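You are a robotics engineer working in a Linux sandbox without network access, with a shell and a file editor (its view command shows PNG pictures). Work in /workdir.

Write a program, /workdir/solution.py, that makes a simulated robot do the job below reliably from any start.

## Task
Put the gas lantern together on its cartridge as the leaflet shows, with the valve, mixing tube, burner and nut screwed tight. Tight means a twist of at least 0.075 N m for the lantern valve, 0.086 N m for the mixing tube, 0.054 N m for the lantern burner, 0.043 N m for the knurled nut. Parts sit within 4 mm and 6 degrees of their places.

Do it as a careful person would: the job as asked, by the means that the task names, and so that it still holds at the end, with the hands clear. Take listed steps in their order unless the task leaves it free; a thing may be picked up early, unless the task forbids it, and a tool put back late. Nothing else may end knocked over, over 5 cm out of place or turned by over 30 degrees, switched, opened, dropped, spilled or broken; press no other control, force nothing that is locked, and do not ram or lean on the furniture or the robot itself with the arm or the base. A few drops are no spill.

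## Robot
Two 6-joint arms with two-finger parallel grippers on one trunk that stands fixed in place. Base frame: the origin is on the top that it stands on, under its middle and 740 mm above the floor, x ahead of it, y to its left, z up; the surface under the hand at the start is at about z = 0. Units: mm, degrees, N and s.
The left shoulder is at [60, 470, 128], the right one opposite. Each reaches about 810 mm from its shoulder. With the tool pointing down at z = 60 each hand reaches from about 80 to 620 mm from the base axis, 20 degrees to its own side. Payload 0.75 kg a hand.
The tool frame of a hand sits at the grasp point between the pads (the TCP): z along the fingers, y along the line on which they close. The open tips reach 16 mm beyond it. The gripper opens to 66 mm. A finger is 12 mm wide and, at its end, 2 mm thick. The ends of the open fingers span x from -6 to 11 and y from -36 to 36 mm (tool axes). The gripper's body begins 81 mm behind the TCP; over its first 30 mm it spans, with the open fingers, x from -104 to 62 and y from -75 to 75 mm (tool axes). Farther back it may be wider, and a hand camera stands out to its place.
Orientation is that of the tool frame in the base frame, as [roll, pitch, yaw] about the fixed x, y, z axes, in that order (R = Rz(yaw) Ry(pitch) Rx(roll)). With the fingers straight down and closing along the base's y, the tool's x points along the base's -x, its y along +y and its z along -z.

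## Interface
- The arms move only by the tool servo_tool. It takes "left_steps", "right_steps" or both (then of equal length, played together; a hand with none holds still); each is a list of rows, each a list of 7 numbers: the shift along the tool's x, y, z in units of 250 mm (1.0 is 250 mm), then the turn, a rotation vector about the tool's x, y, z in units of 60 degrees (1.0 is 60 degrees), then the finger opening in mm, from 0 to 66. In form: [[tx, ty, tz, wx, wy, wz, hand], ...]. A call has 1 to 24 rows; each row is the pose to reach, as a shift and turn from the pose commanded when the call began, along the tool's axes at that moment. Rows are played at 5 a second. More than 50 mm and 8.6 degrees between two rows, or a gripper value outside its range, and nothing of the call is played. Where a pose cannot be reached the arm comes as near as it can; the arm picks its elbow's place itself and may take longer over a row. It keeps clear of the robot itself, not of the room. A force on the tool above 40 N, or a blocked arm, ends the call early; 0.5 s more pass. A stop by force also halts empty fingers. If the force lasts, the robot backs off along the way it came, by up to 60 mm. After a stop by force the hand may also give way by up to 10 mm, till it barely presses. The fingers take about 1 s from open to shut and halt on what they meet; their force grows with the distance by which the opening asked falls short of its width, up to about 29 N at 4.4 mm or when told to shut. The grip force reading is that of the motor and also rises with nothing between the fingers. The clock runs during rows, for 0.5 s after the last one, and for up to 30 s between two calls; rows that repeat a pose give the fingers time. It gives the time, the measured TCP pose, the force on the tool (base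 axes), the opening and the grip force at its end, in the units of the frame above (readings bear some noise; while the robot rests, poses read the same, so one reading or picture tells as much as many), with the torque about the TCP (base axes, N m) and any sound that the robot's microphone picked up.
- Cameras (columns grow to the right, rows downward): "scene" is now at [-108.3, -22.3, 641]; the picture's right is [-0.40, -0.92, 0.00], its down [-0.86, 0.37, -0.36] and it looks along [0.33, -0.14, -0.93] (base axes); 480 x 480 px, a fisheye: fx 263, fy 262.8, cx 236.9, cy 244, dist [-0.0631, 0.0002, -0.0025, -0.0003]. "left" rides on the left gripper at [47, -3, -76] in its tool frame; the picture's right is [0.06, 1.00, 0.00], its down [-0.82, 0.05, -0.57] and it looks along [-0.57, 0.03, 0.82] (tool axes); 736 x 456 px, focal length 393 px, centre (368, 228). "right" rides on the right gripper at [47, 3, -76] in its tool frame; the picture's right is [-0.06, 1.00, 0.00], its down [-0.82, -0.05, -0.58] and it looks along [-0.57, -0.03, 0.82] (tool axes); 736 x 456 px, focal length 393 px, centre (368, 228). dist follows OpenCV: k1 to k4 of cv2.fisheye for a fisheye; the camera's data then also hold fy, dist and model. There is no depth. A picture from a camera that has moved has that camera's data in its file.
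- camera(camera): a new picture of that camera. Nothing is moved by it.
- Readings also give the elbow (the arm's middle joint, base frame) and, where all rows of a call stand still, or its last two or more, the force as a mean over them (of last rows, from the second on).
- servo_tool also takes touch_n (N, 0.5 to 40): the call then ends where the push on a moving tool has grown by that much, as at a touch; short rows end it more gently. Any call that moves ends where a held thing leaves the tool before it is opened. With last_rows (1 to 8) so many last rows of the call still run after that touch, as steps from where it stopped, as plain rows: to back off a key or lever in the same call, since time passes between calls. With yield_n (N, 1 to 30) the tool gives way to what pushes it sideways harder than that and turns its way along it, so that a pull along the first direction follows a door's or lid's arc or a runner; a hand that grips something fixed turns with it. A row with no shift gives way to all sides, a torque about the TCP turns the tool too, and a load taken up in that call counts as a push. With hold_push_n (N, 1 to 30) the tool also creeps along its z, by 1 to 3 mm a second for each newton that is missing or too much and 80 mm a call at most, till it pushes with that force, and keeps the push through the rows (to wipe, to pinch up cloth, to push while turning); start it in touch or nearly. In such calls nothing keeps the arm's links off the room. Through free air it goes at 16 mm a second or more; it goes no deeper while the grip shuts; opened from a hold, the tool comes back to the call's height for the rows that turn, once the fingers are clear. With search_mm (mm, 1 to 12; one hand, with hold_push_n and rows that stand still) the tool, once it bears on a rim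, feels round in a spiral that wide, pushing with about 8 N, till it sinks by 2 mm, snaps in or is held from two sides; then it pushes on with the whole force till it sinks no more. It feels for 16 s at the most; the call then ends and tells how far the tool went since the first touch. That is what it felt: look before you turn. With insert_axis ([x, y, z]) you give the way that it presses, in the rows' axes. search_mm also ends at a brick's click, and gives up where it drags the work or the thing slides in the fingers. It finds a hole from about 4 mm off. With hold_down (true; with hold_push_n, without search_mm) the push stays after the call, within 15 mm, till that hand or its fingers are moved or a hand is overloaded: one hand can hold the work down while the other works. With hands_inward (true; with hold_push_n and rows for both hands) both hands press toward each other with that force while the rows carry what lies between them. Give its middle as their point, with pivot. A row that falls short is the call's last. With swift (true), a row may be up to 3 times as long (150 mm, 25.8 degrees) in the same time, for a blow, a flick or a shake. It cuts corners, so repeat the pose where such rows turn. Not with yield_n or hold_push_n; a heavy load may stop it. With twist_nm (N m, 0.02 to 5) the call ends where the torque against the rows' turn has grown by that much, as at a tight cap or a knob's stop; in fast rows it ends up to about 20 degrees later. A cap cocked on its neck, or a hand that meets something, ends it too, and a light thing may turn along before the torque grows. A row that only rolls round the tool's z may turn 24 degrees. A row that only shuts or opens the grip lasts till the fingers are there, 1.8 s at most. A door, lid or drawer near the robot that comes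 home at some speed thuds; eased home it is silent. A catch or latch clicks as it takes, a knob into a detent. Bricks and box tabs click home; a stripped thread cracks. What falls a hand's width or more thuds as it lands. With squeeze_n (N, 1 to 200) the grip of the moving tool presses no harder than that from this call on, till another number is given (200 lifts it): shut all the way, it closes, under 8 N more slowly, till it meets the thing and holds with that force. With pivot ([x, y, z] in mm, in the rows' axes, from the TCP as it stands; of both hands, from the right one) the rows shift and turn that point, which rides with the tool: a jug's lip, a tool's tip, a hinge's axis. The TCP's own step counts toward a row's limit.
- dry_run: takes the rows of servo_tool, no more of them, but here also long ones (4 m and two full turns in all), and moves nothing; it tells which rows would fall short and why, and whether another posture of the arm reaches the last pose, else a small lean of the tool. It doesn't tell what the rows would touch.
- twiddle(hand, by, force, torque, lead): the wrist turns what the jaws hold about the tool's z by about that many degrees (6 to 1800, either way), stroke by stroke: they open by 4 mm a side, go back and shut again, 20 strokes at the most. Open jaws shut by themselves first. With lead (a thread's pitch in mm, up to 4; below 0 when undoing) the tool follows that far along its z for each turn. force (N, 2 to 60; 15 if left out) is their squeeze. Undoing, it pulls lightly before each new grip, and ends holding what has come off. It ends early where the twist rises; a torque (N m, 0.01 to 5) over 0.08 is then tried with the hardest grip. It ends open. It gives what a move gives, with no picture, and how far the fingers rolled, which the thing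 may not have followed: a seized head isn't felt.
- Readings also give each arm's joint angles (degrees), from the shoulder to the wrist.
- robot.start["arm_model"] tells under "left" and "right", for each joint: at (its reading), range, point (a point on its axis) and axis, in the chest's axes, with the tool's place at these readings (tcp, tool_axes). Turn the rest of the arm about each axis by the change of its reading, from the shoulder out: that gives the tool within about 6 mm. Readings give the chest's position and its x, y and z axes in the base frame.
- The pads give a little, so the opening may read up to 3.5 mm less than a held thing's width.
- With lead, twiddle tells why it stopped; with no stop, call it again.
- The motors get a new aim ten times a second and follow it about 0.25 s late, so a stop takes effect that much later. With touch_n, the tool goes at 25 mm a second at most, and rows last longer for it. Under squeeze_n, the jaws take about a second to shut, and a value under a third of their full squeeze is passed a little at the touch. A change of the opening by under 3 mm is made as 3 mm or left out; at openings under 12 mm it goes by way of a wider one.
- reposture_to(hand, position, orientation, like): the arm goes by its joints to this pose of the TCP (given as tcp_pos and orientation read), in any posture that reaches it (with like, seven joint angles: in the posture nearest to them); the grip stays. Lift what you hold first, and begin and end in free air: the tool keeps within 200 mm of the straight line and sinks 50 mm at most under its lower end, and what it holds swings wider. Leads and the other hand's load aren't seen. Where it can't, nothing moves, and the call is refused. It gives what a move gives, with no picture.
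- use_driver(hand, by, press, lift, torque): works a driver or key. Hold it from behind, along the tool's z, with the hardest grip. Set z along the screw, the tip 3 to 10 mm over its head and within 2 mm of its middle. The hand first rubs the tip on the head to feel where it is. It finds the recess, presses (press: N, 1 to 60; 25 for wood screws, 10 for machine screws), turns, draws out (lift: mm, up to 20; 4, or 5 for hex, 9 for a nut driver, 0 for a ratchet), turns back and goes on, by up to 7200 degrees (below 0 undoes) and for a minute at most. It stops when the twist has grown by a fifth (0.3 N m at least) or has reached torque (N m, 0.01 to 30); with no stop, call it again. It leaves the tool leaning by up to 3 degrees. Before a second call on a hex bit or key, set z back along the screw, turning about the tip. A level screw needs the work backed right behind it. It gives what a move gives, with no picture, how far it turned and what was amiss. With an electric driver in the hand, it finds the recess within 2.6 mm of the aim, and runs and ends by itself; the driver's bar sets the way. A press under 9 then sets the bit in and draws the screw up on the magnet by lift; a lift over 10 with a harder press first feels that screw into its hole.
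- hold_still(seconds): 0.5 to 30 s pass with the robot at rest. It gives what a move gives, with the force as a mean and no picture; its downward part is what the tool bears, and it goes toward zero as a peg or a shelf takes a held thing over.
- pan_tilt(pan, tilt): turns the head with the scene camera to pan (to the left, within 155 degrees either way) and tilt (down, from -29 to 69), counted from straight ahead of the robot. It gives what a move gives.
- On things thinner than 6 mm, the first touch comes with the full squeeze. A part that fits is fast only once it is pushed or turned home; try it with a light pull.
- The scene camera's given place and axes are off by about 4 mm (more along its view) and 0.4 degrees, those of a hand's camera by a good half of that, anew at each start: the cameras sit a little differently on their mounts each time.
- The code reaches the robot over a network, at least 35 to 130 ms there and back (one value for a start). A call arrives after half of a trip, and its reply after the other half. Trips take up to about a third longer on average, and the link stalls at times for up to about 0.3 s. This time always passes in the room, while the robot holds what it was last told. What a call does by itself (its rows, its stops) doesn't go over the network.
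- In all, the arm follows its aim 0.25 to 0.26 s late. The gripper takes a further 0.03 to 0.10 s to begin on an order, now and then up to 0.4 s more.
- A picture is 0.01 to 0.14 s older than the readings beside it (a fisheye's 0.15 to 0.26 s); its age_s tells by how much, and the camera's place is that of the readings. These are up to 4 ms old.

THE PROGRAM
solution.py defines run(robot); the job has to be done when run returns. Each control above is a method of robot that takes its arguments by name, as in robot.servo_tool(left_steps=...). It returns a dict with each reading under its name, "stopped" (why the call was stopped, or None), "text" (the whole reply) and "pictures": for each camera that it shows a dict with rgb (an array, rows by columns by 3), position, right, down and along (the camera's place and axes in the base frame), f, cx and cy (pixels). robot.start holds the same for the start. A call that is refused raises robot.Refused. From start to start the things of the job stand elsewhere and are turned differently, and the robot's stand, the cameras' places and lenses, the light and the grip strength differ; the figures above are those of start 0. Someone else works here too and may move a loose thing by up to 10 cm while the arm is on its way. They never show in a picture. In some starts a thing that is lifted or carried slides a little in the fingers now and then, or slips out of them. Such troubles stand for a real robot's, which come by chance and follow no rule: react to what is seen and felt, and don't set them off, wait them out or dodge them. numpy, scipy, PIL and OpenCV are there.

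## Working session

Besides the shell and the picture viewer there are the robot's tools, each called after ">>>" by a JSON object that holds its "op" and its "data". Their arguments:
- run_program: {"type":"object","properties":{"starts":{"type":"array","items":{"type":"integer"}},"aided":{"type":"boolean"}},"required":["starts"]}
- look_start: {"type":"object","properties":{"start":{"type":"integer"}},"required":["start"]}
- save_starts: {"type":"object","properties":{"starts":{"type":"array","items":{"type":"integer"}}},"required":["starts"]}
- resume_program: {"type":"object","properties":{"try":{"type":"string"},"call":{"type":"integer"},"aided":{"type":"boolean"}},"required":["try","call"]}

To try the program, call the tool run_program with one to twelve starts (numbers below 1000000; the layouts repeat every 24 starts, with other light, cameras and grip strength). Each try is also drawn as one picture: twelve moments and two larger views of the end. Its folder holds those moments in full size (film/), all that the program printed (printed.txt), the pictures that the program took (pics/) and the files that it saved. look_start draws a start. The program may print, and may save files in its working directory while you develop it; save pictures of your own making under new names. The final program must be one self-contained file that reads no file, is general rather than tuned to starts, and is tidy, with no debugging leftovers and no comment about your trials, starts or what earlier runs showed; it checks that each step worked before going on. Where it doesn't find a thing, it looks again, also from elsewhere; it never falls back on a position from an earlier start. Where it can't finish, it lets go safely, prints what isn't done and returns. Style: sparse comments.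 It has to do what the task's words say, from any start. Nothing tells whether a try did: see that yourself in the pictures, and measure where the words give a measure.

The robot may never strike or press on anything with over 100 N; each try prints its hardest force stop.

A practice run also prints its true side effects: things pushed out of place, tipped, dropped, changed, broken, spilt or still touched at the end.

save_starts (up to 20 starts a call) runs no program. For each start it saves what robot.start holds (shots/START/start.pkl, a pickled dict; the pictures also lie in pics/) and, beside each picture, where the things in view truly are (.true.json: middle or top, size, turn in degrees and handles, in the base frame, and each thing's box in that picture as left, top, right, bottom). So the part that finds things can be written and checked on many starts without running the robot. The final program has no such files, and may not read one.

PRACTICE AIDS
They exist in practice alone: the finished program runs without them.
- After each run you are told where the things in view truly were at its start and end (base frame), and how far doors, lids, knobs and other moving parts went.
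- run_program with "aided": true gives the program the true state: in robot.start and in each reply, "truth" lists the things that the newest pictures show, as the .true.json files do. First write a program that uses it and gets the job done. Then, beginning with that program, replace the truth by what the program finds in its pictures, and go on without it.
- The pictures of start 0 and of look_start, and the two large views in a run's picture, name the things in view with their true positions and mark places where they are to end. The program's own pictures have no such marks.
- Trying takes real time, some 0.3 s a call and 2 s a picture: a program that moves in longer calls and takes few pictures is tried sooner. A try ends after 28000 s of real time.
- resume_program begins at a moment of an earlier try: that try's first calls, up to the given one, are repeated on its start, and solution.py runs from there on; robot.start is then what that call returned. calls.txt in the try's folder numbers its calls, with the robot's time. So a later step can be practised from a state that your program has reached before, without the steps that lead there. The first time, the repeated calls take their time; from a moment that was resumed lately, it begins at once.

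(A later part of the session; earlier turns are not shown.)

>>> {"op": "run_program", "data": {"starts": [0,10], "aided": true}}

```text
start 0: the program crashed; ended at 43 s after 14 calls; force stops 0; side effects: none; picture: runs/010_start0/film.png
truly, at the start (base frame, mm): globe seat middle [1.0, 225.0, 8.0], turned -90.0 degrees; mesh mantle middle [272.0, 276.0, 15.0], turned -87.0 degrees; wire guard middle [267.0, -214.0, 36.0], turned -82.0 degrees; glass globe middle [265.0, -318.0, 50.0], turned -88.0 degrees; heat shield middle [125.0, -134.0, 7.0], turned -90.0 degrees; lantern hood middle [150.0, -314.0, 13.0], turned -77.0 degrees; lantern valve middle [93.0, 201.0, 22.0], turned -87.0 degrees; mixing tube middle [265.0, 188.0, 28.0], turned -87.0 degrees; lantern burner middle [356.0, 257.0, 47.0], turned -89.0 degrees; knurled nut middle [13.0, -180.0, 10.0], turned -110.0 degrees; gas cartridge middle [178.0, 0.0, 48.0], turned -90.0 degrees; lantern leaflet middle [433.0, -369.0, 133.0], turned -89.0 degrees; jet holder middle [169.0, 204.0, 6.0], turned -77.0 degrees
truly, at the end (base frame, mm): gas jet middle [169.0, 204.0, 15.0], turned -77.0 degrees; globe seat middle [1.0, 225.0, 8.0], turned -90.0 degrees; mesh mantle middle [272.0, 276.0, 15.0], turned -87.0 degrees; wire guard middle [267.0, -214.0, 36.0], turned -82.0 degrees; glass globe middle [265.0, -318.0, 50.0], turned -88.0 degrees; heat shield middle [125.0, -134.0, 7.0], turned -90.0 degrees; lantern hood middle [150.0, -314.0, 13.0], turned -77.0 degrees; lantern valve middle [93.0, 201.0, 22.0], turned -87.0 degrees; mixing tube middle [265.0, 188.0, 28.0], turned -87.0 degrees; lantern burner middle [356.0, 257.0, 47.0], turned -89.0 degrees; knurled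 nut middle [13.0, -180.0, 10.0], turned -110.0 degrees; gas cartridge middle [178.0, 0.0, 48.0], turned -90.0 degrees; jet holder middle [169.0, 204.0, 6.0], turned -77.0 degrees; lantern leaflet middle [433.0, -369.0, 133.0], turned -89.0 degrees
Traceback (most recent call last):
  File "solution.py", line 1032, in run
    for a in c.arms: c.calibrate(a); state(c)
                     ~~~~~~~~~~~^^^
  File "solution.py", line 841, in calibrate
    raise Trouble('the cartridge was not found')
<run_path>.Trouble: the cartridge was not found

start 10: the program crashed; ended at 37 s after 14 calls; force stops 0; side effects: none; picture: runs/010_start10/film.png
truly, at the start (base frame, mm): globe seat middle [290.0, -355.0, 8.0], turned 128.0 degrees; mesh mantle middle [191.0, -416.0, 15.0], turned 66.0 degrees; wire guard middle [63.0, 116.0, 36.0], turned 81.0 degrees; glass globe middle [-5.0, 229.0, 50.0], turned 97.0 degrees; heat shield middle [217.0, 22.0, 7.0], turned 86.0 degrees; lantern hood middle [225.0, 190.0, 13.0], turned 122.0 degrees; lantern valve middle [232.0, -250.0, 22.0], turned 66.0 degrees; mixing tube middle [21.0, -286.0, 28.0], turned 104.0 degrees; lantern burner middle [-33.0, -268.0, 47.0], turned 114.0 degrees; knurled nut middle [322.0, -10.0, 10.0], turned 52.0 degrees; gas cartridge middle [121.0, -100.0, 48.0], turned 90.0 degrees; jet holder middle [27.0, -228.0, 6.0], turned 78.0 degrees
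truly, at the end (base frame, mm): gas jet middle [27.0, -228.0, 15.0], turned 78.0 degrees; globe seat middle [290.0, -355.0, 8.0], turned 128.0 degrees; mesh mantle middle [191.0, -416.0, 15.0], turned 66.0 degrees; wire guard middle [63.0, 116.0, 36.0], turned 81.0 degrees; glass globe middle [-5.0, 229.0, 50.0], turned 97.0 degrees; heat shield middle [217.0, 22.0, 7.0], turned 86.0 degrees; lantern hood middle [225.0, 190.0, 13.0], turned 122.0 degrees; lantern valve middle [232.0, -250.0, 22.0], turned 66.0 degrees; mixing tube middle [21.0, -286.0, 28.0], turned 104.0 degrees; lantern burner middle [-33.0, -268.0, 47.0], turned 114.0 degrees; knurled nut middle [322.0, -10.0, 10.0], turned 52.0 degrees; gas cartridge middle [121.0, -100.0, 48.0], turned 90.0 degrees; jet holder middle [27.0, -228.0, 6.0], turned 78.0 degrees; lantern leaflet middle [-189.0, 70.0, 133.0], turned 97.0 degrees
Traceback (most recent call last):
  File "solution.py", line 1032, in run
    for a in c.arms: c.calibrate(a); state(c)
                     ~~~~~~~~~~~^^^
  File "solution.py", line 841, in calibrate
    raise Trouble('the cartridge was not found')
<run_path>.Trouble: the cartridge was not found
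```

```bash
cd /workdir && ls -la . src dev runs && cat build.sh && wc -l src/*.py && cat runs/010_start0/log.txt && ls runs/010_start0 runs/010_start0/pics && cat runs/010_start0/calls.txt
```

```text
.:
total 92
drwxr-xr-x  9 agent agent  4096 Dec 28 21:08 .
drwxr-xr-x 22 root  root   4096 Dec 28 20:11 ..
drwxr-xr-x  2 agent agent  4096 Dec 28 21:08 __pycache__
-rwxr-xr-x  1 agent agent    98 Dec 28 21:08 build.sh
drwxr-xr-x  2 agent agent  4096 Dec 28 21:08 dev
drwxr-xr-x  2 agent agent  4096 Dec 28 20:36 pics
drwxr-xr-x 15 agent agent  4096 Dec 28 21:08 runs
drwxr-xr-x 26 agent agent  4096 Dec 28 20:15 shots
-rw-r--r--  1 agent agent 49706 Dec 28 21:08 solution.py
drwxr-xr-x  2 agent agent  4096 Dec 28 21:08 src
drwxr-xr-x  3 agent agent  4096 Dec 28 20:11 start0

dev:
total 468
drwxr-xr-x 2 agent agent   4096 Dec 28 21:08 .
drwxr-xr-x 9 agent agent   4096 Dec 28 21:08 ..
-rw-r--r-- 1 agent agent 316845 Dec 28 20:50 ba.pkl
-rw-r--r-- 1 agent agent   8657 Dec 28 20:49 ba.py
-rw-r--r-- 1 agent agent    344 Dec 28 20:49 ba2.py
-rw-r--r-- 1 agent agent   1951 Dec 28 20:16 base0.py
-rw-r--r-- 1 agent agent    413 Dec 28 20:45 bav.py
-rw-r--r-- 1 agent agent    766 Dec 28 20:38 cal1.py
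-rw-r--r-- 1 agent agent   1615 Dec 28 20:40 cal2.py
-rw-r--r-- 1 agent agent    242 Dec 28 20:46 chk1.py
-rw-r--r-- 1 agent agent   1075 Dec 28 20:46 chk2.py
-rw-r--r-- 1 agent agent    545 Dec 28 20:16 e1.py
-rw-r--r-- 1 agent agent    454 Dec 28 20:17 e2.py
-rw-r--r-- 1 agent agent   1358 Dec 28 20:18 e3.py
-rw-r--r-- 1 agent agent   2017 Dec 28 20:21 e4.py
-rw-r--r-- 1 agent agent   2067 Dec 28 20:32 e5.py
-rw-r--r-- 1 agent agent   1683 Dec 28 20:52 e6.py
-rw-r--r-- 1 agent agent   1128 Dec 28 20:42 fing.py
-rw-r--r-- 1 agent agent   7665 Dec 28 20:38 geo.py
-rw-r--r-- 1 agent agent   1376 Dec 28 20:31 k1.py
-rw-r--r-- 1 agent agent   1245 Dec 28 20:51 k2.py
-rw-r--r-- 1 agent agent    514 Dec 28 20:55 k3.py
-rw-r--r-- 1 agent agent    954 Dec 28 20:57 k4.py
-rw-r--r-- 1 agent agent   1529 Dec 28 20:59 k5.py
-rw-r--r-- 1 agent agent   1345 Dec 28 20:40 kin0.py
-rw-r--r-- 1 agent agent   3195 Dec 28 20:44 shapes.py
-rw-r--r-- 1 agent agent    934 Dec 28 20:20 sheet.py
-rw-r--r-- 1 agent agent   1267 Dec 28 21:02 t_col.py
-rw-r--r-- 1 agent agent    829 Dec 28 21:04 t_leaf.py
-rw-r--r-- 1 agent agent   2248 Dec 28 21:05 t_leaf2.py
-rw-r--r-- 1 agent agent   2174 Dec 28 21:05 t_leaf3.py
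-rw-r--r-- 1 agent agent   1960 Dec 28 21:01 t_scene.py
-rw-r--r-- 1 agent agent   2069 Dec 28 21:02 t_scene2.py
-rw-r--r-- 1 agent agent   6115 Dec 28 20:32 vis0.py
-rw-r--r-- 1 agent agent   3877 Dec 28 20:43 vis1.py
-rw-r--r-- 1 agent agent    449 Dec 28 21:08 x1.py

runs:
total 60
drwxr-xr-x 15 agent agent 4096 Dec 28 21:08 .
drwxr-xr-x  9 agent agent 4096 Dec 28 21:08 ..
drwxr-xr-x  3 agent agent 4096 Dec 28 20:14 002_start1
drwxr-xr-x  4 agent agent 4096 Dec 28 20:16 004_start21
drwxr-xr-x  4 agent agent 4096 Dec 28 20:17 005_start21
drwxr-xr-x  4 agent agent 4096 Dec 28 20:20 006_start21
drwxr-xr-x  4 agent agent 4096 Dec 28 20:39 007_start0
drwxr-xr-x  4 agent agent 4096 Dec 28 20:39 007_start21
drwxr-xr-x  4 agent agent 4096 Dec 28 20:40 007_start5
drwxr-xr-x  4 agent agent 4096 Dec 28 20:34 008_start0
drwxr-xr-x  4 agent agent 4096 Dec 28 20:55 009_start0
drwxr-xr-x  4 agent agent 4096 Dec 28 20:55 009_start21
drwxr-xr-x  4 agent agent 4096 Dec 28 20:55 009_start5
drwxr-xr-x  4 agent agent 4096 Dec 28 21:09 010_start0
drwxr-xr-x  4 agent agent 4096 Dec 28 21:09 010_start10

src:
total 60
drwxr-xr-x 2 agent agent  4096 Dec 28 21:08 .
drwxr-xr-x 9 agent agent  4096 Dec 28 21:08 ..
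-rw-r--r-- 1 agent agent  9858 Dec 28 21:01 a_geom.py
-rw-r--r-- 1 agent agent 12257 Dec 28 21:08 b_vision.py
-rw-r--r-- 1 agent agent  7852 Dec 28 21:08 c_arm.py
-rw-r--r-- 1 agent agent 15349 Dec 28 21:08 d_cell.py
-rw-r--r-- 1 agent agent  3941 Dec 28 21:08 z_debug.py
#!/bin/bash
cd /workdir; cat src/[a-y]_*.py "$@" > solution.py; python3 -m py_compile solution.py
  227 src/a_geom.py
  250 src/b_vision.py
  162 src/c_arm.py
  315 src/d_cell.py
   71 src/z_debug.py
 1025 total
[3] leaflet [ 341. -364.    0.] cpu 8.865980349
[5]    fit cartridge score 0.75 n 480 share 1.00 d 306 (0.2s)
[5]       -> cartridge True surprise 1.1 moved [ 0.07 -0.04 -2.53] [0.93 1.52 0.14]
[7]    fit cartridge score 0.73 n 467 share 0.97 d 306 (0.1s)
[7]       -> cartridge True surprise 0.5 moved [ 0.73 -1.23 -0.32] [ 0.05  0.1  -1.28]
[9]    fit cartridge score 0.76 n 446 share 0.93 d 304 (0.1s)
[9]       -> cartridge True surprise 1.8 moved [ 0.64 -0.75  0.27] [-0.19 -0.09  0.07]
[11]    fit cartridge score 0.71 n 538 share 1.00 d 293 (0.1s)
[11]       -> cartridge True surprise 2.1 moved [ 0.33  0.63 -0.54] [ 0.04 -0.12 -0.15]
[11] left off [ 0.05  0.05 -0.47 -1.49 -0.73  1.27] sd [0.59 0.18 0.2  0.16 0.23 0.29] base [-0.59  0.03 -0.16 -0.02  0.15  0.  ] eye [ 1.4   0.99 -1.79 -0.07 -0.24 -0.3 ] sd [0.13 0.15 0.12 0.06 0.06 0.08]
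[11] right off [0. 0. 0. 0. 0. 0.] sd [0.6 0.6 0.6 1.5 2.5 3. ] base [0. 0. 0. 0. 0. 0.] eye [0. 0. 0. 0. 0. 0.] sd [2.   2.   2.5  0.25 0.25 0.25]
[11] cartridge [176.92   1.61   0.  ] ([178.0, 0.0, 48.0], [0.0, 95.0], 'yaw', -90.0, 'tilt', 0, '@', 11)
[14]    fit cartridge score 0.78 n 484 share 1.00 d 301 (0.1s)
[14]       -> cartridge True surprise 3.2 moved [-3.31 -4.17 -2.85] [-0.95 -1.55  1.27]
runs/010_start0:
calls.txt
film
film.png
log.txt
pics
printed.txt
solution.py
v005.jpg
v007.jpg
v009.jpg
v011.jpg
v014.jpg

runs/010_start0/pics:
000_left.json
000_left.png
000_right.json
000_right.png
000_scene.json
000_scene.png
004_scene.json
004_scene.png
007_left.json
007_left.png
009_left.json
009_left.png
012_left.json
012_left.png
014_left.json
014_left.png
018_right.json
018_right.png
1 4.2 s servo_tool
2 7.5 s servo_tool
3 7.7 s camera
4 20.6 s servo_tool
5 20.7 s camera
6 24.4 s servo_tool
7 24.5 s camera
8 29.8 s servo_tool
9 29.9 s camera
10 33.4 s servo_tool
11 33.5 s camera
12 38.0 s servo_tool
13 42.3 s servo_tool
14 42.5 s camera
```

```bash
cd /workdir && cat src/a_geom.py
```

```text
"""Puts the gas lantern together on its cartridge.

The outlines of the parts are fitted to the hand cameras' pictures. One filter follows where the parts
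are and how far the arms truly lie from their readings; the arms are steered by that estimate.
Lengths are in mm, angles in radians, poses are 4 x 4 matrices.
"""
import cv2
import numpy as np

DEG = np.pi / 180
UP = np.array([0, 0, 1.])


# ---------------------------------------------------------------- poses

def rot(v):
    return cv2.Rodrigues(np.asarray(v, float))[0]


def rotvec(R):
    v = np.array([R[2, 1] - R[1, 2], R[0, 2] - R[2, 0], R[1, 0] - R[0, 1]]) / 2
    s, c = np.linalg.norm(v), (np.trace(R) - 1) / 2
    return v * np.arctan2(s, c) / max(s, 1e-12) if c > -.99 else cv2.Rodrigues(R)[0].ravel()


def pose(t=(0, 0, 0), R=np.eye(3)):
    T = np.eye(4)
    T[:3, :3], T[:3, 3] = R, t
    return T


def inv(T):
    return pose(-T[:3, :3].T @ T[:3, 3], T[:3, :3].T)


def apply(T, P):
    return P @ T[:3, :3].T + T[:3, 3]


def moved(T, d):
    """T shifted by d[:3] and turned about its own origin by d[3:]."""
    return pose(T[:3, 3] + d[:3], rot(d[3:]) @ T[:3, :3])


def gap(A, B):
    """The move that takes B to A."""
    return np.r_[A[:3, 3] - B[:3, 3], rotvec(A[:3, :3] @ B[:3, :3].T)]


def raised(T, z):
    return pose(z * UP) @ T


def skew(v):
    return np.array([[0, -v[2], v[1]], [v[2], 0, -v[0]], [-v[1], v[0], 0]])


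def unit(v):
    return v / np.maximum(np.linalg.norm(v, axis=-1, keepdims=True), 1e-9)


def bearing(v):
    return np.arctan2(v[1], v[0])


def toward(angle):
    return np.array([np.cos(angle), np.sin(angle), 0])


def wrap(angle, period=2 * np.pi):
    return (angle + period / 2) % period - period / 2


def squared(columns):
    u, _, vt = np.linalg.svd(np.array(columns, float).T)
    return u @ vt


def spread(xy=0., z=0., tilt=0., yaw=0.):
    """Standard deviations of a pose, from mm and degrees."""
    return np.array([xy, xy, z, tilt * DEG, tilt * DEG, yaw * DEG])


# ---------------------------------------------------------------- shapes

class Lathe:
    """A body of revolution, from closed anticlockwise (r, z) outlines; marks are further circles."""

    def __init__(self, *outlines, marks=(), crease=25, clear=False):
        corners, sides = [], []
        for line in outlines:
            line = np.array(line, float)
            run = np.roll(line, -1, 0) - line
            normal = unit(np.c_[run[:, 1], -run[:, 0]])
            for i, (r, z) in enumerate(line):
                if r > 0:
                    sharp = normal[i] @ normal[i - 1] < np.cos(crease * DEG)
                    corners.append([r, z, *normal[i - 1], *normal[i], sharp])
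                if r > 0 or run[i, 0] > 0:
                    sides.append([r, z, *run[i], *normal[i]])
        corners += [[r, z, nr, nz, nr, nz, 1] for r, z, nr, nz in marks]
        self.corners, self.sides, self.clear = np.array(corners), np.array(sides), clear
        self.radius, self.height = self.corners[:, :2].max(0)

    def hides(self, P, eye):
        hit = np.zeros(len(P), bool)
        if self.clear:
            return hit
        D = eye - P
        r, z, dr, dz = self.sides.T[:4]
        dz = np.where(np.abs(dz) < 1e-3, 1e-3, dz)
        a0, a1 = r + dr / dz * (P[:, 2:] - z), dr / dz * D[:, 2:]
        A = (D[:, :2] ** 2).sum(1)[:, None] - a1 ** 2
        B = (P[:, :2] * D[:, :2]).sum(1)[:, None] - a0 * a1
        disc = B * B - A * ((P[:, :2] ** 2).sum(1)[:, None] - a0 ** 2)
        for sign in (1, -1):
            t = (-B + sign * np.sqrt(np.maximum(disc, 0))) / np.where(np.abs(A) < 1e-9, 1e-9, A)
            along = (P[:, 2:] + t * D[:, 2:] - z) / dz
            hit |= ((disc > 0) & (t > 0) & (t < 1) & (along >= 0) & (along <= 1)).any(1)
        return hit

    def edges(self, eye, step):
        """Points and tangents of the creases and silhouettes that are seen from eye."""
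        rows = []
        for i, (r, z, ar, az, br, bz, sharp) in enumerate(self.corners):
            n = max(10, int(2 * np.pi * r / step))
            a = (np.arange(n) + .37 * i) * 2 * np.pi / n
            out = eye[0] * np.cos(a) + eye[1] * np.sin(a) - r
            front, back = out * ar + (eye[2] - z) * az > 0, out * br + (eye[2] - z) * bz > 0
            a = a[front | back if sharp else front != back]
            rows.append(np.column_stack([a, np.tile([r, z, 0, 1, 0, ar + br, az + bz], (len(a), 1))]))
        for r, z, dr, dz, nr, nz in self.sides[self.sides[:, 4] > 1e-3]:
            cos = (r - nz * (eye[2] - z) / nr) / max(np.hypot(*eye[:2]), 1e-6)
            n = int(np.hypot(dr, dz) / step + .5)
            if abs(cos) < 1 and n:
                rows += [[[bearing(eye) + sign * np.arccos(cos), r + k * dr, z + k * dz, dr, 0, dz, nr, nz]]
                         for sign in (1, -1) for k in (np.arange(n) + .5) / n]
        a, r, z, tr, ta, tz, nr, nz = np.vstack(rows).T
        c, s = np.cos(a), np.sin(a)
        P = np.c_[r * c, r * s, z]
        seen = ~self.hides(P + .15 * unit(np.c_[nr * c, nr * s, nz]), eye)
        return P[seen], unit(np.c_[tr * c - ta * s, tr * s + ta * c, tz])[seen]


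def along_segments(A, B, step):
    n = (np.linalg.norm(B - A, axis=1) / step).astype(int)
    i = np.repeat(np.arange(len(A)), n)
    share = (np.arange(len(i)) - np.repeat(np.cumsum(n) - n, n) + 1) / (n[i] + 1)
    return A[i] + share[:, None] * (B - A)[i], unit(B - A)[i], i


class Prisms:
    """Convex solids, each given as (number of corners, angle of the first, (r, z) sections)."""

    def __init__(self, *solids):
        lines, self.solids = [], []
        for n, first, sections in solids:
            a = first * DEG + np.arange(n) * 2 * np.pi / n
            rings = [np.c_[r * np.cos(a), r * np.sin(a), np.full(n, z)] for r, z in sections]
            walls = [unit(np.cross(np.roll(lo, -1, 0) - lo, hi - lo)) for lo, hi in zip(rings, rings[1:])]
            faces = [np.tile(-UP, (n, 1))] + walls + [np.tile(UP, (n, 1))]
            for k, ring in enumerate(rings):
                lines += zip(ring, np.roll(ring, -1, 0), faces[k], faces[k + 1])
            for k, wall in enumerate(walls):
                lines += zip(rings[k], rings[k + 1], np.roll(wall, 1, 0), wall)
            N = np.vstack(walls + [UP, -UP])
            self.solids.append((N, (N * np.vstack(rings[:-1] + [rings[-1][0], rings[0][0]])).sum(1)))
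        self.lines = np.array(lines)
        self.radius, self.height = np.hypot(*self.lines[:, 0, :2].T).max(), self.lines[:, 0, 2].max()

    def hides(self, P, eye):
        hit = np.zeros(len(P), bool)
        for N, level in self.solids:
            rate = (eye - P) @ N.T
            t = (level - P @ N.T) / np.where(np.abs(rate) < 1e-9, 1e-9, rate)
            hit |= np.maximum(np.where(rate < 0, t, 0).max(1), 0) < np.minimum(np.where(rate >= 0, t, 1).min(1), 1)
        return hit

    def edges(self, eye, step):
        lines = self.lines[((eye - self.lines[:, :1]) * self.lines[:, 2:]).sum(2).max(1) > 0]
        P, T, i = along_segments(lines[:, 0], lines[:, 1], step)
        seen = ~self.hides(P + .15 * (lines[i, 2] + lines[i, 3]), eye)
        return P[seen], T[seen]


class Fingers:
    """The fingers' sharp edges and their outlines in the tool frame, at one opening."""
    LINES = np.array([[(7.5, .09, 16), (-1.66, .01, 16)], [(-1.66, .01, 16), (-23.5, 6.04, -45)],
                      [(8.4, 2.51, 15), (15.73, 17.8, -20.97)]])
    OUTLINE = np.array([(7.5, 0, 16.5), (-3, 0, 16.5), (-27, 6.5, -48), (-27, 60, -48), (30, 60, -48),
                        (29, 18, -45), (19.5, 20, -36), (7.5, 1.5, 16.5)])
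    radius, height = 30, 0

    def __init__(self, width):
        self.lines = np.vstack([(self.LINES + [0, width / 2, 0]) * [1, s, 1] for s in (1, -1)])
        self.outlines = [(self.OUTLINE + [0, width / 2, 0]) * [1, s, 1] for s in (1, -1)]

    def edges(self, eye, step):
        return along_segments(self.lines[:, 0], self.lines[:, 1], step)[:2]


def wire(r, z):
    return [(r + 1.3 * np.cos(a), z + 1.3 * np.sin(a)) for a in np.arange(8) * np.pi / 4]


SHAPES = {
    'cartridge': Lathe([(0, 0), (56.8, 0), (56.8, 2.1), (57.1, 2.1), (57.1, 11.7), (54.2, 11.7), (54.2, 55.8),
                        (49.3, 67), (36.2, 76.5), (17, 81.3), (17, 85.7), (4.8, 85.7), (4.8, 91.6), (3.9, 94.7),
                        (0, 94.7)], marks=[(11.85, 85.7, 0, 1)], crease=40),
    'valve': Lathe([(0, 0), (15.2, 0), (16, 1), (16, 28.6), (15.1, 30), (7.8, 30), (7.8, 42.7), (7.5, 43.7),
                    (4.1, 43.7), (4.1, 20), (0, 20)], crease=30),
    'holder': Prisms((4, 45, [(31.2, 0), (31.2, 11.7)]), (6, 0, [(6.5, 11.7), (6.5, 22.4), (4.2, 24.9)])),
    'jet': Prisms((6, 0, [(6.5, 8), (6.5, 18.5), (4.2, 21)])),
    'seat': Lathe([(8.45, 0), (41.9, 0), (41.9, 14.45), (39.9, 14.45), (39.9, 2.1), (33, 2.1), (33, 8.5),
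                   (31.4, 8.5), (31.4, 2.1), (8.45, 2.1)]),
    'tube': Lathe([(0, 0), (13.75, 0), (13.75, 23.2), (12.05, 27.7), (6.95, 29.9), (6.95, 45.9), (4.7, 45.9),
                   (4.7, 52.9), (3.9, 54.7), (0, 54.7)], crease=28),
    'burner': Lathe([(0, 0), (11.9, 0), (11.9, 16.8), (11, 18.5), (3, 18.5), (3, 92.6), (1.95, 94), (0, 94)],
                    marks=[(3, 84.4, 1, 0)], crease=35),
    'mantle': Lathe([(3.5, 0), (8.4, 0), (14, 5), (14, 23.8), (9.9, 30), (3.5, 30)], crease=30),
    'guard': Lathe(wire(36.3, 1.8), wire(36.3, 36.5), wire(36.3, 70.5), crease=100),
    'globe': Lathe([(27.5, 0), (29.9, 0), (29.9, 99.8), (27.5, 99.8)], clear=True),
    'shield': Lathe([(3.35, 0), (32.5, 0), (32.5, 2), (11.1, 3.5), (11.1, 12.8), (9.9, 13.5), (3.35, 13.5)]),
    'hood': Lathe([(3.45, 0), (47.1, 0), (47.1, 1.4), (18, 12.7), (18, 22.7), (16, 24.8), (3.45, 24.8)]),
    'nut': Lathe([(0, 0), (12.9, 0), (12.9, 13.1), (10.3, 17), (5.5, 19.6), (0, 20)],
                 marks=[(12.9, 13.1, 1, .5)], crease=60),
}
```

```bash
cd /workdir && cat src/b_vision.py
```

```text
# ---------------------------------------------------------------- pictures

class View:
    """One picture; points are given in its camera's frame."""

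    def __init__(self, picture):
        self.rgb = np.ascontiguousarray(picture['rgb'])
        self.f, self.centre = float(picture['f']), np.array([picture['cx'], picture['cy']], np.float32) - .5
        self.dist = picture.get('dist')
        self.given = pose(picture['position'], squared([picture['right'], picture['down'], picture['along']]))
        self.size = np.array(self.rgb.shape[1::-1])
        self.smooth = cv2.GaussianBlur(self.rgb.astype(np.float32), (0, 0), .7)
        self.blind = np.ones(self.rgb.shape[:2], np.uint8)
        self.blind[3:-3, 3:-3] = 0
        self.maps = None

    def project(self, X):
        u = X[..., :2] / np.maximum(X[..., 2:], 1)
        if self.dist is not None:
            r = np.maximum(np.linalg.norm(u, axis=-1, keepdims=True), 1e-6)
            a = np.arctan(r)
            u = u / r * a * (1 + a * a * (float(self.dist[0]) + a * a * float(self.dist[1] + self.dist[2])))
        return u * self.f + self.centre

    def pixel(self, u):
        u = np.clip(u + .5, 0, self.size - 1).astype(np.int32)
        return u[..., 1], u[..., 0]

    def tint(self, X):
        r, g, b = np.log(self.smooth[self.pixel(self.project(X))] + 8).T
        return np.c_[(r + g + b) / 3, r - b, g - (r + b) / 2]

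    def cover(self, outlines):
        mask = np.zeros_like(self.blind)
        for X in outlines:
            cv2.fillPoly(mask, [self.project(X).round().astype(np.int32)], 1)
        self.blind |= cv2.dilate(mask, np.ones((11, 11), np.uint8))

    def outline(self, shape, T, pixels, others=()):
        """A shape's edge samples: points, picture points and normals, and which of them are in sight."""
        P, tangent = shape.edges(inv(T)[:3, 3], pixels * np.linalg.norm(apply(T, shape.height / 2 * UP)) / self.f)
        X = apply(T, P)
        u = self.project(X)
        run = unit(self.project(apply(T, P + .1 * tangent)) - u)
        free = X[:, 2] > 20
        for other, S in others:
            free[free] = ~other.hides(apply(inv(S), X[free]), inv(S)[:3, 3])
        return X[free], u[free], (run[:, ::-1] * [1, -1])[free], self.blind[self.pixel(u[free])] == 0

    def edge_maps(self):
        """Edge strength, for each of eight directions."""
        if self.maps is None:
            coarse = self.dist is None
            image = cv2.GaussianBlur(np.sqrt(self.rgb.astype(np.float32) + 8) * 20, (0, 0), 1.1 if coarse else .6)
            gx, gy = cv2.Sobel(image, -1, 1, 0) / 8, cv2.Sobel(image, -1, 0, 1) / 8
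            e = np.array([np.linalg.norm(gx * float(np.cos(a)) + gy * float(np.sin(a)), axis=2)
                          for a in np.arange(8) * np.pi / 8])
            e = np.maximum(e - .8 * np.roll(e, 4, 0), 0)
            self.maps = np.array([cv2.GaussianBlur(m, (0, 0), 1.2 if coarse else .5) for m in e / (e + 3)])
            self.maps -= .8 * cv2.GaussianBlur(self.maps.mean(0), (0, 0), 5)
            self.maps[:, self.blind > 0] = .03
        return self.maps

    def match(self, u, normal, reach):
        """Offset and strength of the best edge along each normal."""
        d = np.arange(-reach - .5, reach + .75, .5)
        line = u[:, None] + d[:, None] * normal[:, None]
        aside = (normal[:, ::-1] * [-1, 1])[:, None]
        rgb = sum(cv2.remap(self.smooth, (line + k * aside).astype(np.float32), None, cv2.INTER_LINEAR,
                            borderMode=cv2.BORDER_REPLICATE) for k in (-1.5, 0, 1.5)) / 3
        g = np.linalg.norm(rgb[:, 2:] - rgb[:, :-2], axis=2) * np.sqrt(40 / (rgb.mean((1, 2)) + 15))[:, None]
        a, b, c, d = g[:, :-2], g[:, 1:-1], g[:, 2:], d[2:-2]
        peak = np.where((b >= a) & (b > c), b, 0)
        j = np.argmax(peak / (peak + 6) * np.exp(-.5 * (d / (.6 * reach)) ** 2), 1)
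        a, b, c, peak = (m[np.arange(len(u)), j] for m in (a, b, c, peak))
        return d[j] + .5 * np.clip(.5 * (a - c) / np.minimum(a - 2 * b + c, -1e-6), -.5, .5), peak

    def slopes(self, X, normal, T):
        """How the edge points move along their normals with the pose."""
        g = np.c_[normal, -(normal * X[:, :2]).sum(1) / X[:, 2]] * self.f / X[:, 2:]
        return np.c_[g, np.cross(X - T[:3, 3], g)]


def samples(n):
    """Evenly scattered points in the six-dimensional cube from -1 to 1."""
    return 2 * ((.5 + np.arange(n)[:, None] * 1.1127756842787055 ** -np.arange(1, 7)) % 1) - 1


def scan(view, shape, T, cov, others=(), keep=3):
    """Tries the poses that cov allows around T; gives the best few as (score, pose)."""
    X, _, normal, _ = view.outline(shape, T, 4 if view.dist is None else 2, others)
    if len(X) < 12:
        return []
    pick = np.linspace(0, len(X) - 1, min(len(X), 130)).astype(int)
    X, normal = X[pick], normal[pick]
    root = np.linalg.cholesky(cov + 1e-12 * np.eye(6))
    _, pixels, axes = np.linalg.svd(view.slopes(X, normal, T) @ root / np.sqrt(len(X)), full_matrices=False)
    cells = np.maximum(pixels * (2.2 if view.dist is None else 4), 1)
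    z = 2.4 * samples(int(min(np.prod(cells), 30000))) * (cells > 1)
    moves = (z @ axes @ root.T).astype(np.float32)
    direction = np.round(np.arctan2(normal[:, 1], normal[:, 0]) * 8 / np.pi).astype(int) % 8
    levers = np.array([np.c_[np.eye(3), -skew(x - T[:3, 3])] for x in X], np.float32).reshape(-1, 6).T
    shifts, score = [], []
    for chunk in np.array_split(moves, len(moves) // 3000 + 1):
        u = view.project(X.astype(np.float32) + (chunk @ levers).reshape(len(chunk), -1, 3))
        score.append(view.edge_maps()[(direction, *view.pixel(u))].mean(1))
        shifts.append(u[:, ::16])
    score, shifts, best = np.concatenate(score), np.concatenate(shifts), []
    while len(best) < keep and score.max() > -1:
        i = np.argmax(score)
        best.append((score[i], moved(T, moves[i].astype(float))))
        score[np.abs(shifts - shifts[i]).max((1, 2)) < 6] = -1
    return best


class Fit:
    """A shape's pose fitted to a picture's edges from start, under the prior (mean, cov)."""

    def __init__(self, view, shape, start, mean, cov, others=()):
        self.T, self.score, self.count, self.share = start, 0., 0, 0.
        prior = np.linalg.inv(cov + 1e-12 * np.eye(6))
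        for reach in (6, 4, 3, 2.5, 2.5):
            X, u, normal, seen = view.outline(shape, self.T, 3.5, others)
            if seen.sum() < 15:
                return
            off, strength = view.match(u[seen], normal[seen], reach)
            J, d = view.slopes(X[seen], normal[seen], self.T), np.zeros(6)
            for _ in range(3):
                w = (strength > 1.5) * strength / (strength + 6) / (1 + ((J @ d - off) * 5 / reach) ** 2)
                self.info = J.T @ (J * w[:, None])
                d = np.linalg.solve(self.info + prior, J.T @ (w * off) - prior @ gap(self.T, mean))
            self.T, miss = moved(self.T, d), J @ d - off
        self.slope = J.T @ (w * miss)
        self.count, self.share = seen.sum(), seen.mean()
        self.score = np.mean(strength / (strength + 3) * np.exp(-.5 * (miss / .7) ** 2))
        self.merit = self.score * self.share ** .3 - .004 * gap(self.T, mean) @ prior @ gap(self.T, mean)


# Brightness, red against blue and green of each part, relative to the table.
TINTS = {
    'cartridge': (-.1, 1, .02), 'valve': (-.64, .44, .1), 'holder': (-.21, .67, .07), 'seat': (-.8, -.13, .3),
    'tube': (-.47, 1.09, .3), 'burner': (-.08, .03, 0), 'mantle': (.12, .07, 0), 'guard': (-.03, .01, 0),
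    'globe': (-.12, -.01, .03), 'shield': (0, .04, 0), 'hood': (-.71, -.13, .3), 'nut': (-.29, 1.06, .3),
}
CIRCLE = np.array([toward(a) for a in np.arange(12) * np.pi / 6])


def off_colour(view, name, T, table):
    """How badly the colours in and around a part at T suit that part standing on the table."""
    shape, wanted = SHAPES[name], np.array(TINTS[name])
    around = np.median(view.tint(apply(T, CIRCLE * (shape.radius + 14))), 0)
    inside = view.tint(apply(T, CIRCLE * shape.radius / 2 + UP * min(shape.height / 2, 15))).mean(0)
    z = np.r_[(inside - around - wanted) / (np.array([.1, .025, .012]) + .18 * np.abs(wanted) + .03 * abs(wanted[1])),
              (around - table) / [.2, .12 if name == 'cartridge' else .03, .02]]
    return np.log1p(z @ z / 6)


def find_leaflet(view, table):
    """The pose of the middle of the leaflet's foot, y pointing to its back; None if it isn't seen."""
    grey = np.log(view.smooth.mean(2) + 8) - table[0]
    pale = cv2.morphologyEx((grey > .17).astype(np.uint8), cv2.MORPH_CLOSE, np.ones((5, 5), np.uint8))
    bare = np.abs(grey + .15) < .3
    x, v, dx, dv = np.array([(x, 0, 0, 1) for x in np.linspace(-195, 195, 11)]
                            + [(s * 210, v, -s, 0) for s in (1, -1) for v in range(15, 200, 30)]).T
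    best = np.eye(4)
    for step, span, turns, margin in ((14, 650, np.arange(0, 360, 4), 14), (3, 24, np.arange(-5, 6), 6)):
        rims = [np.c_[x + k * dx, (v + k * dv) * .45, np.maximum(v + k * dv, 0) * .89] for k in (margin, -margin)]
        spots = best[:3, 3] + np.mgrid[-span:span:step, -span:span:step, :1].reshape(3, -1).T
        top = 0
        for R in [rot(turn * DEG * UP) @ best[:3, :3] for turn in turns]:
            facing = spots[unit(spots) @ R[:, 1] > .4]
            inner, outer = (view.pixel(view.project(apply(inv(view.given), facing[:, None] + rim @ R.T)))
                            for rim in rims)
            score = (pale[inner] * bare[outer]).mean(1)
            if score.max(initial=0) > top:
                top, best = score.max(), pose(facing[np.argmax(score)], R)
    return best if top > .55 else None


# ---------------------------------------------------------------- estimate

class Filter:
    """Kalman filter over the errors of all frames."""

    def __init__(self, frames=26):
        self.x, self.P, self.used = np.zeros(6 * frames), np.zeros((6 * frames, 6 * frames)), 0

    def claim(self):
        self.used += 6
        return slice(self.used - 6, self.used)

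    def forget(self, slot, sigma):
        self.x[slot] = self.P[slot] = self.P[:, slot] = 0
        self.loosen(slot, sigma)

    def loosen(self, slot, sigma):
        self.P[slot, slot] += np.diag(np.square(sigma))

    def relative(self, eye, frame):
        """The frame's pose as seen from eye, and its slopes with the state."""
        (A, JA), (B, JB) = eye.locate(), frame.locate()
        J, R = JB - JA, A[:3, :3].T
        return inv(A) @ B, np.vstack([R @ (J[:3] - skew(B[:3, 3]) @ J[3:]), R @ J[3:]])

    def absorb(self, eye, frame, fit, noise, gate=np.inf):
        """Takes a fit in, unless it disagrees with the estimate by more than gate."""
        damp = np.linalg.inv(np.eye(6) + fit.info @ noise)
        info, slope, before = damp @ fit.info, damp @ fit.slope, self.x.copy()
        for _ in range(3):
            T, H = self.relative(eye, frame)
            cov = H @ self.P @ H.T
            gain = np.linalg.inv(np.eye(6) + info @ cov)
            pull = gain @ (info @ (gap(T, fit.T) - H @ (self.x - before)) + slope)
            self.x = before - self.P @ H.T @ pull
        self.surprise = pull @ (cov + noise) @ pull
        if self.surprise > gate:
            self.x = before
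            return False
        self.P -= self.P @ H.T @ gain @ info @ H @ self.P
        self.P = (self.P + self.P.T) / 2
        return True


class Frame:
    """An uncertain pose in a parent frame."""

    def __init__(self, est, parent=None, T=np.eye(4), sigma=np.zeros(6)):
        self.est, self.slot = est, est.claim()
        self.put(parent, T, sigma)

    def put(self, parent, T, sigma):
        self.parent, self.rest = parent, T
        self.est.forget(self.slot, sigma)

    @property
    def local(self):
        return moved(self.rest, self.est.x[self.slot])

    @property
    def T(self):
        return self.locate()[0]

    def locate(self):
        """The pose in the base frame, and the twist that each state gives it."""
        T, J = self.parent.locate() if self.parent else (np.eye(4), np.zeros((6, len(self.est.x))))
        R, T = T[:3, :3], T @ self.local
        J[:, self.slot] = np.block([[R, skew(T[:3, 3]) @ R], [np.zeros((3, 3)), R]])
        return T, J
```

```bash
cd /workdir && cat src/c_arm.py
```

```text
# ---------------------------------------------------------------- arms

class Trouble(Exception):
    """A step did not work."""


def hand_axes(heading, lean=0.):
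    """Fingers down, the camera looking toward heading; lean tips the fingers that way."""
    return rot(heading * UP) @ rot([0, -lean, 0]) @ np.diag([-1, 1, -1.])


class Arm:
    """One arm. Joint angles are as read; poses are true ones, as far as the filter knows them."""
    JOINTS = [0, 1, 3, 4, 5, 6]

    def __init__(self, robot, est, side):
        self.robot, self.est, self.side = robot, est, side
        model, chest = robot.start['arm_model'][side], np.array(robot.start['chest position'])
        self.zero = np.radians(model['at'])[self.JOINTS]
        self.points, self.axes = np.array(model['point'])[self.JOINTS] + chest, unit(np.array(model['axis'])[self.JOINTS])
        self.home = pose(model['tcp'] + chest, squared(model['tool_axes']))
        self.low, self.high = np.radians(model['range'])[self.JOINTS].T + np.array([[3 * DEG], [-3 * DEG]])
        self.low[2] = 22 * DEG
        self.shoulder = self.points[1]
        self.base = Frame(est, sigma=np.array([6, 2, 1, .1 * DEG, .2 * DEG, 0]))
        self.slot = est.claim()
        est.forget(self.slot, np.array([.6, .6, .6, 1.5, 2.5, 3]) * DEG)
        self.tool = Frame(est, self)
        self.held, self.parked = None, False
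        self.read(robot.start)
        self.aim, self.opening = self.q + self.friction(self.q)[0], min(self.width, 66.)
        mount = inv(self.chain(self.q)[0]) @ View(robot.start['pictures'][side]).given
        self.eye = Frame(est, self.tool, mount, spread(2, 2.5, .25, .25))

    def chain(self, q):
        """The nominal tool pose, and a point and the direction of each joint's axis."""
        R, t, P, A = np.eye(3), np.zeros(3), np.zeros((6, 3)), np.zeros((6, 3))
        for j in range(6):
            P[j], A[j] = R @ self.points[j] + t, R @ self.axes[j]
            R = R @ rot(self.axes[j] * (q[j] - self.zero[j]))
            t = P[j] - R @ self.points[j]
        return pose(t, R) @ self.home, P, A

    def slopes(self, q):
        T, P, A = self.chain(q)
        return T, np.c_[np.cross(A, T[:3, 3] - P), A].T

    def locate(self):
        B, J = self.base.locate()
        T, P, A = self.chain(self.q + self.est.x[self.slot])
        A = A @ B[:3, :3].T
        J[:, self.slot] = np.c_[np.cross(apply(B, P), A), A].T
        return B @ T, J

    def at(self, q):
        return self.base.local @ self.chain(q + self.est.x[self.slot])[0]

    def solve(self, T, seed=None):
        """The joint angles that put the tool at T, or None."""
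        T, offsets = inv(self.base.local) @ T, self.est.x[self.slot]
        if seed is None:
            waist = -bearing(T[:3, 3] - 200 * T[:3, 2] - self.shoulder)
            seed = np.r_[waist, np.radians([10, 80, 0, 90]), wrap(bearing(-T[:3, 0]) + waist)]
        q = seed.copy()
        for _ in range(14):
            now, J = self.slopes(q + offsets)
            miss = gap(T, now)
            if np.abs(miss * [1, 1, 1, 300, 300, 300]).max() < .02:
                return q
            step = np.linalg.lstsq(J, miss, rcond=None)[0]
            q = np.clip(q + step / max(1, np.abs(step).max() / .5), self.low, self.high)
        return None

    def radial(self, point):
        return bearing(point - self.shoulder)

    def read(self, reply):
        """Takes in a reply; the tool's pose sharpens the rounded joint angles."""
        self.reply, self.width = reply, reply[self.side + '_gripper_width']
        roll, pitch, yaw = np.radians(reply[self.side + '_orientation'])
        told = pose(reply[self.side + '_tcp_pos'], rot([0, 0, yaw]) @ rot([0, pitch, 0]) @ rot([roll, 0, 0]))
        q = np.radians(reply[self.side + '_joint angles'])[self.JOINTS]
        T, J = self.slopes(q)
        weight = 1 / spread(.1, .1, .04, .04)
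        self.q = q + np.linalg.lstsq(np.vstack([J * weight[:, None], np.eye(6) / (.035 * DEG)]),
                                     np.r_[gap(told, T) * weight, np.zeros(6)], rcond=None)[0]
        self.est.forget(self.tool.slot, spread(.12, .15, .035, .035))

    def friction(self, q):
        """Middle and half width of the band by which each joint trails its command."""
        reach = np.linalg.norm((self.chain(q)[1][4] - self.shoulder)[:2])
        return (np.array([0, .45 - .0037 * reach, -.38, 0, 0, 0]) * DEG,
                np.array([.08, .22 + .0019 * reach, .17, .13, .06, .12]) * DEG)

    def send(self, aims, opening=None, **options):
        """Commands the joints along aims; tells why the arm stopped early, if it did."""
        if opening is not None:
            self.opening = float(np.clip(opening, 0, 66))
        rows = []
        for a, b in zip([self.aim] + list(aims), aims):
            d = gap(self.chain(b)[0], self.chain(a)[0])
            n = int(max(np.linalg.norm(d[:3]) / 36, np.linalg.norm(d[3:]) / (7 * DEG),
                        np.abs(b - a)[:5].max() / (5 * DEG))) + 1
            rows += [a + (b - a) * (k + 1) / n for k in range(n)]
        for k in range(0, len(rows), 24):
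            back = inv(self.chain(self.aim)[0])
            steps = [gap(back @ self.chain(q)[0], np.eye(4)) for q in rows[k:k + 24]]
            steps = [[*(d[:3] / 250).tolist(), *(d[3:] / (60 * DEG)).tolist(), self.opening] for d in steps]
            self.read(self.robot.servo_tool(**{self.side + '_steps': steps}, **options))
            self.aim = rows[k:k + 24][-1]
            if self.reply['stopped']:
                self.aim = self.q.copy()
                return self.reply['stopped']
        return None

    def follow(self, path, opening=None, **options):
        """Leads the joints along path, commanding ahead of their friction."""
        begin = last = self.q
        aims = []
        for q in path:
            middle, half = self.friction(q)
            side = np.sign(q - last) * (np.abs(q - last) > .04 * DEG)
            if not aims:
                aims.append(last + self.friction(last)[0] + side * half)
            aims.append(q + middle + side * half)
            begin, last = last, q
        stopped = self.send(aims + aims[-1:], opening, **options)
        if not stopped:
            self.aim = self.aim + .7 * (self.q - last) * (np.abs(last - begin) > .3 * DEG)
        return stopped

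    def line(self, T, step=12.):
        """Joint angles along the straight way to T; None if it leaves the arm's range."""
        start, path = self.at(self.q), [self.q]
        d = gap(T, start)
        n = int(max(np.linalg.norm(d[:3]) / step, np.linalg.norm(d[3:]) / (6 * DEG))) + 1
        for k in range(n):
            path.append(self.solve(moved(start, d * (k + 1) / n), path[-1]))
            if path[-1] is None:
                return None
        return path[1:]

    def glide(self, T, step=12., opening=None, **options):
        path = self.line(T, step)
        if path is None:
            raise Trouble('out of reach')
        return self.follow(path, opening, **options)

    def grip(self, opening, rows=5, **options):
        return self.send([self.aim] * rows, opening, **options)

    def body(self, opening=None):
        """Points that outline the fingers and the hand, in the tool frame."""
        half = (self.opening if opening is None else opening) / 2
        fingers = [(x, s * (half + y), z) for s in (1, -1) for z, xs, y in
                   ((16, (-2, 8), 2), (-2, (-9, 12), 10), (-21, (-16, 17), 19), (-45, (-24, 0, 28), 26),
                    (-65, (-24, 0, 28), 34)) for x in xs]
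        rail = [(x, y, z) for x in (-35, 0, 35) for y in range(-75, 76, 25) for z in (-81, -115)]
        spine = [(x, y, z) for x in (-104, -70, 62) for y in (-32, 0, 32) for z in (-81, -115, -150)]
        return np.array(fingers + rail + spine + [(47, 0, -68), (0, 0, -160), (0, 0, -200)], float)
```

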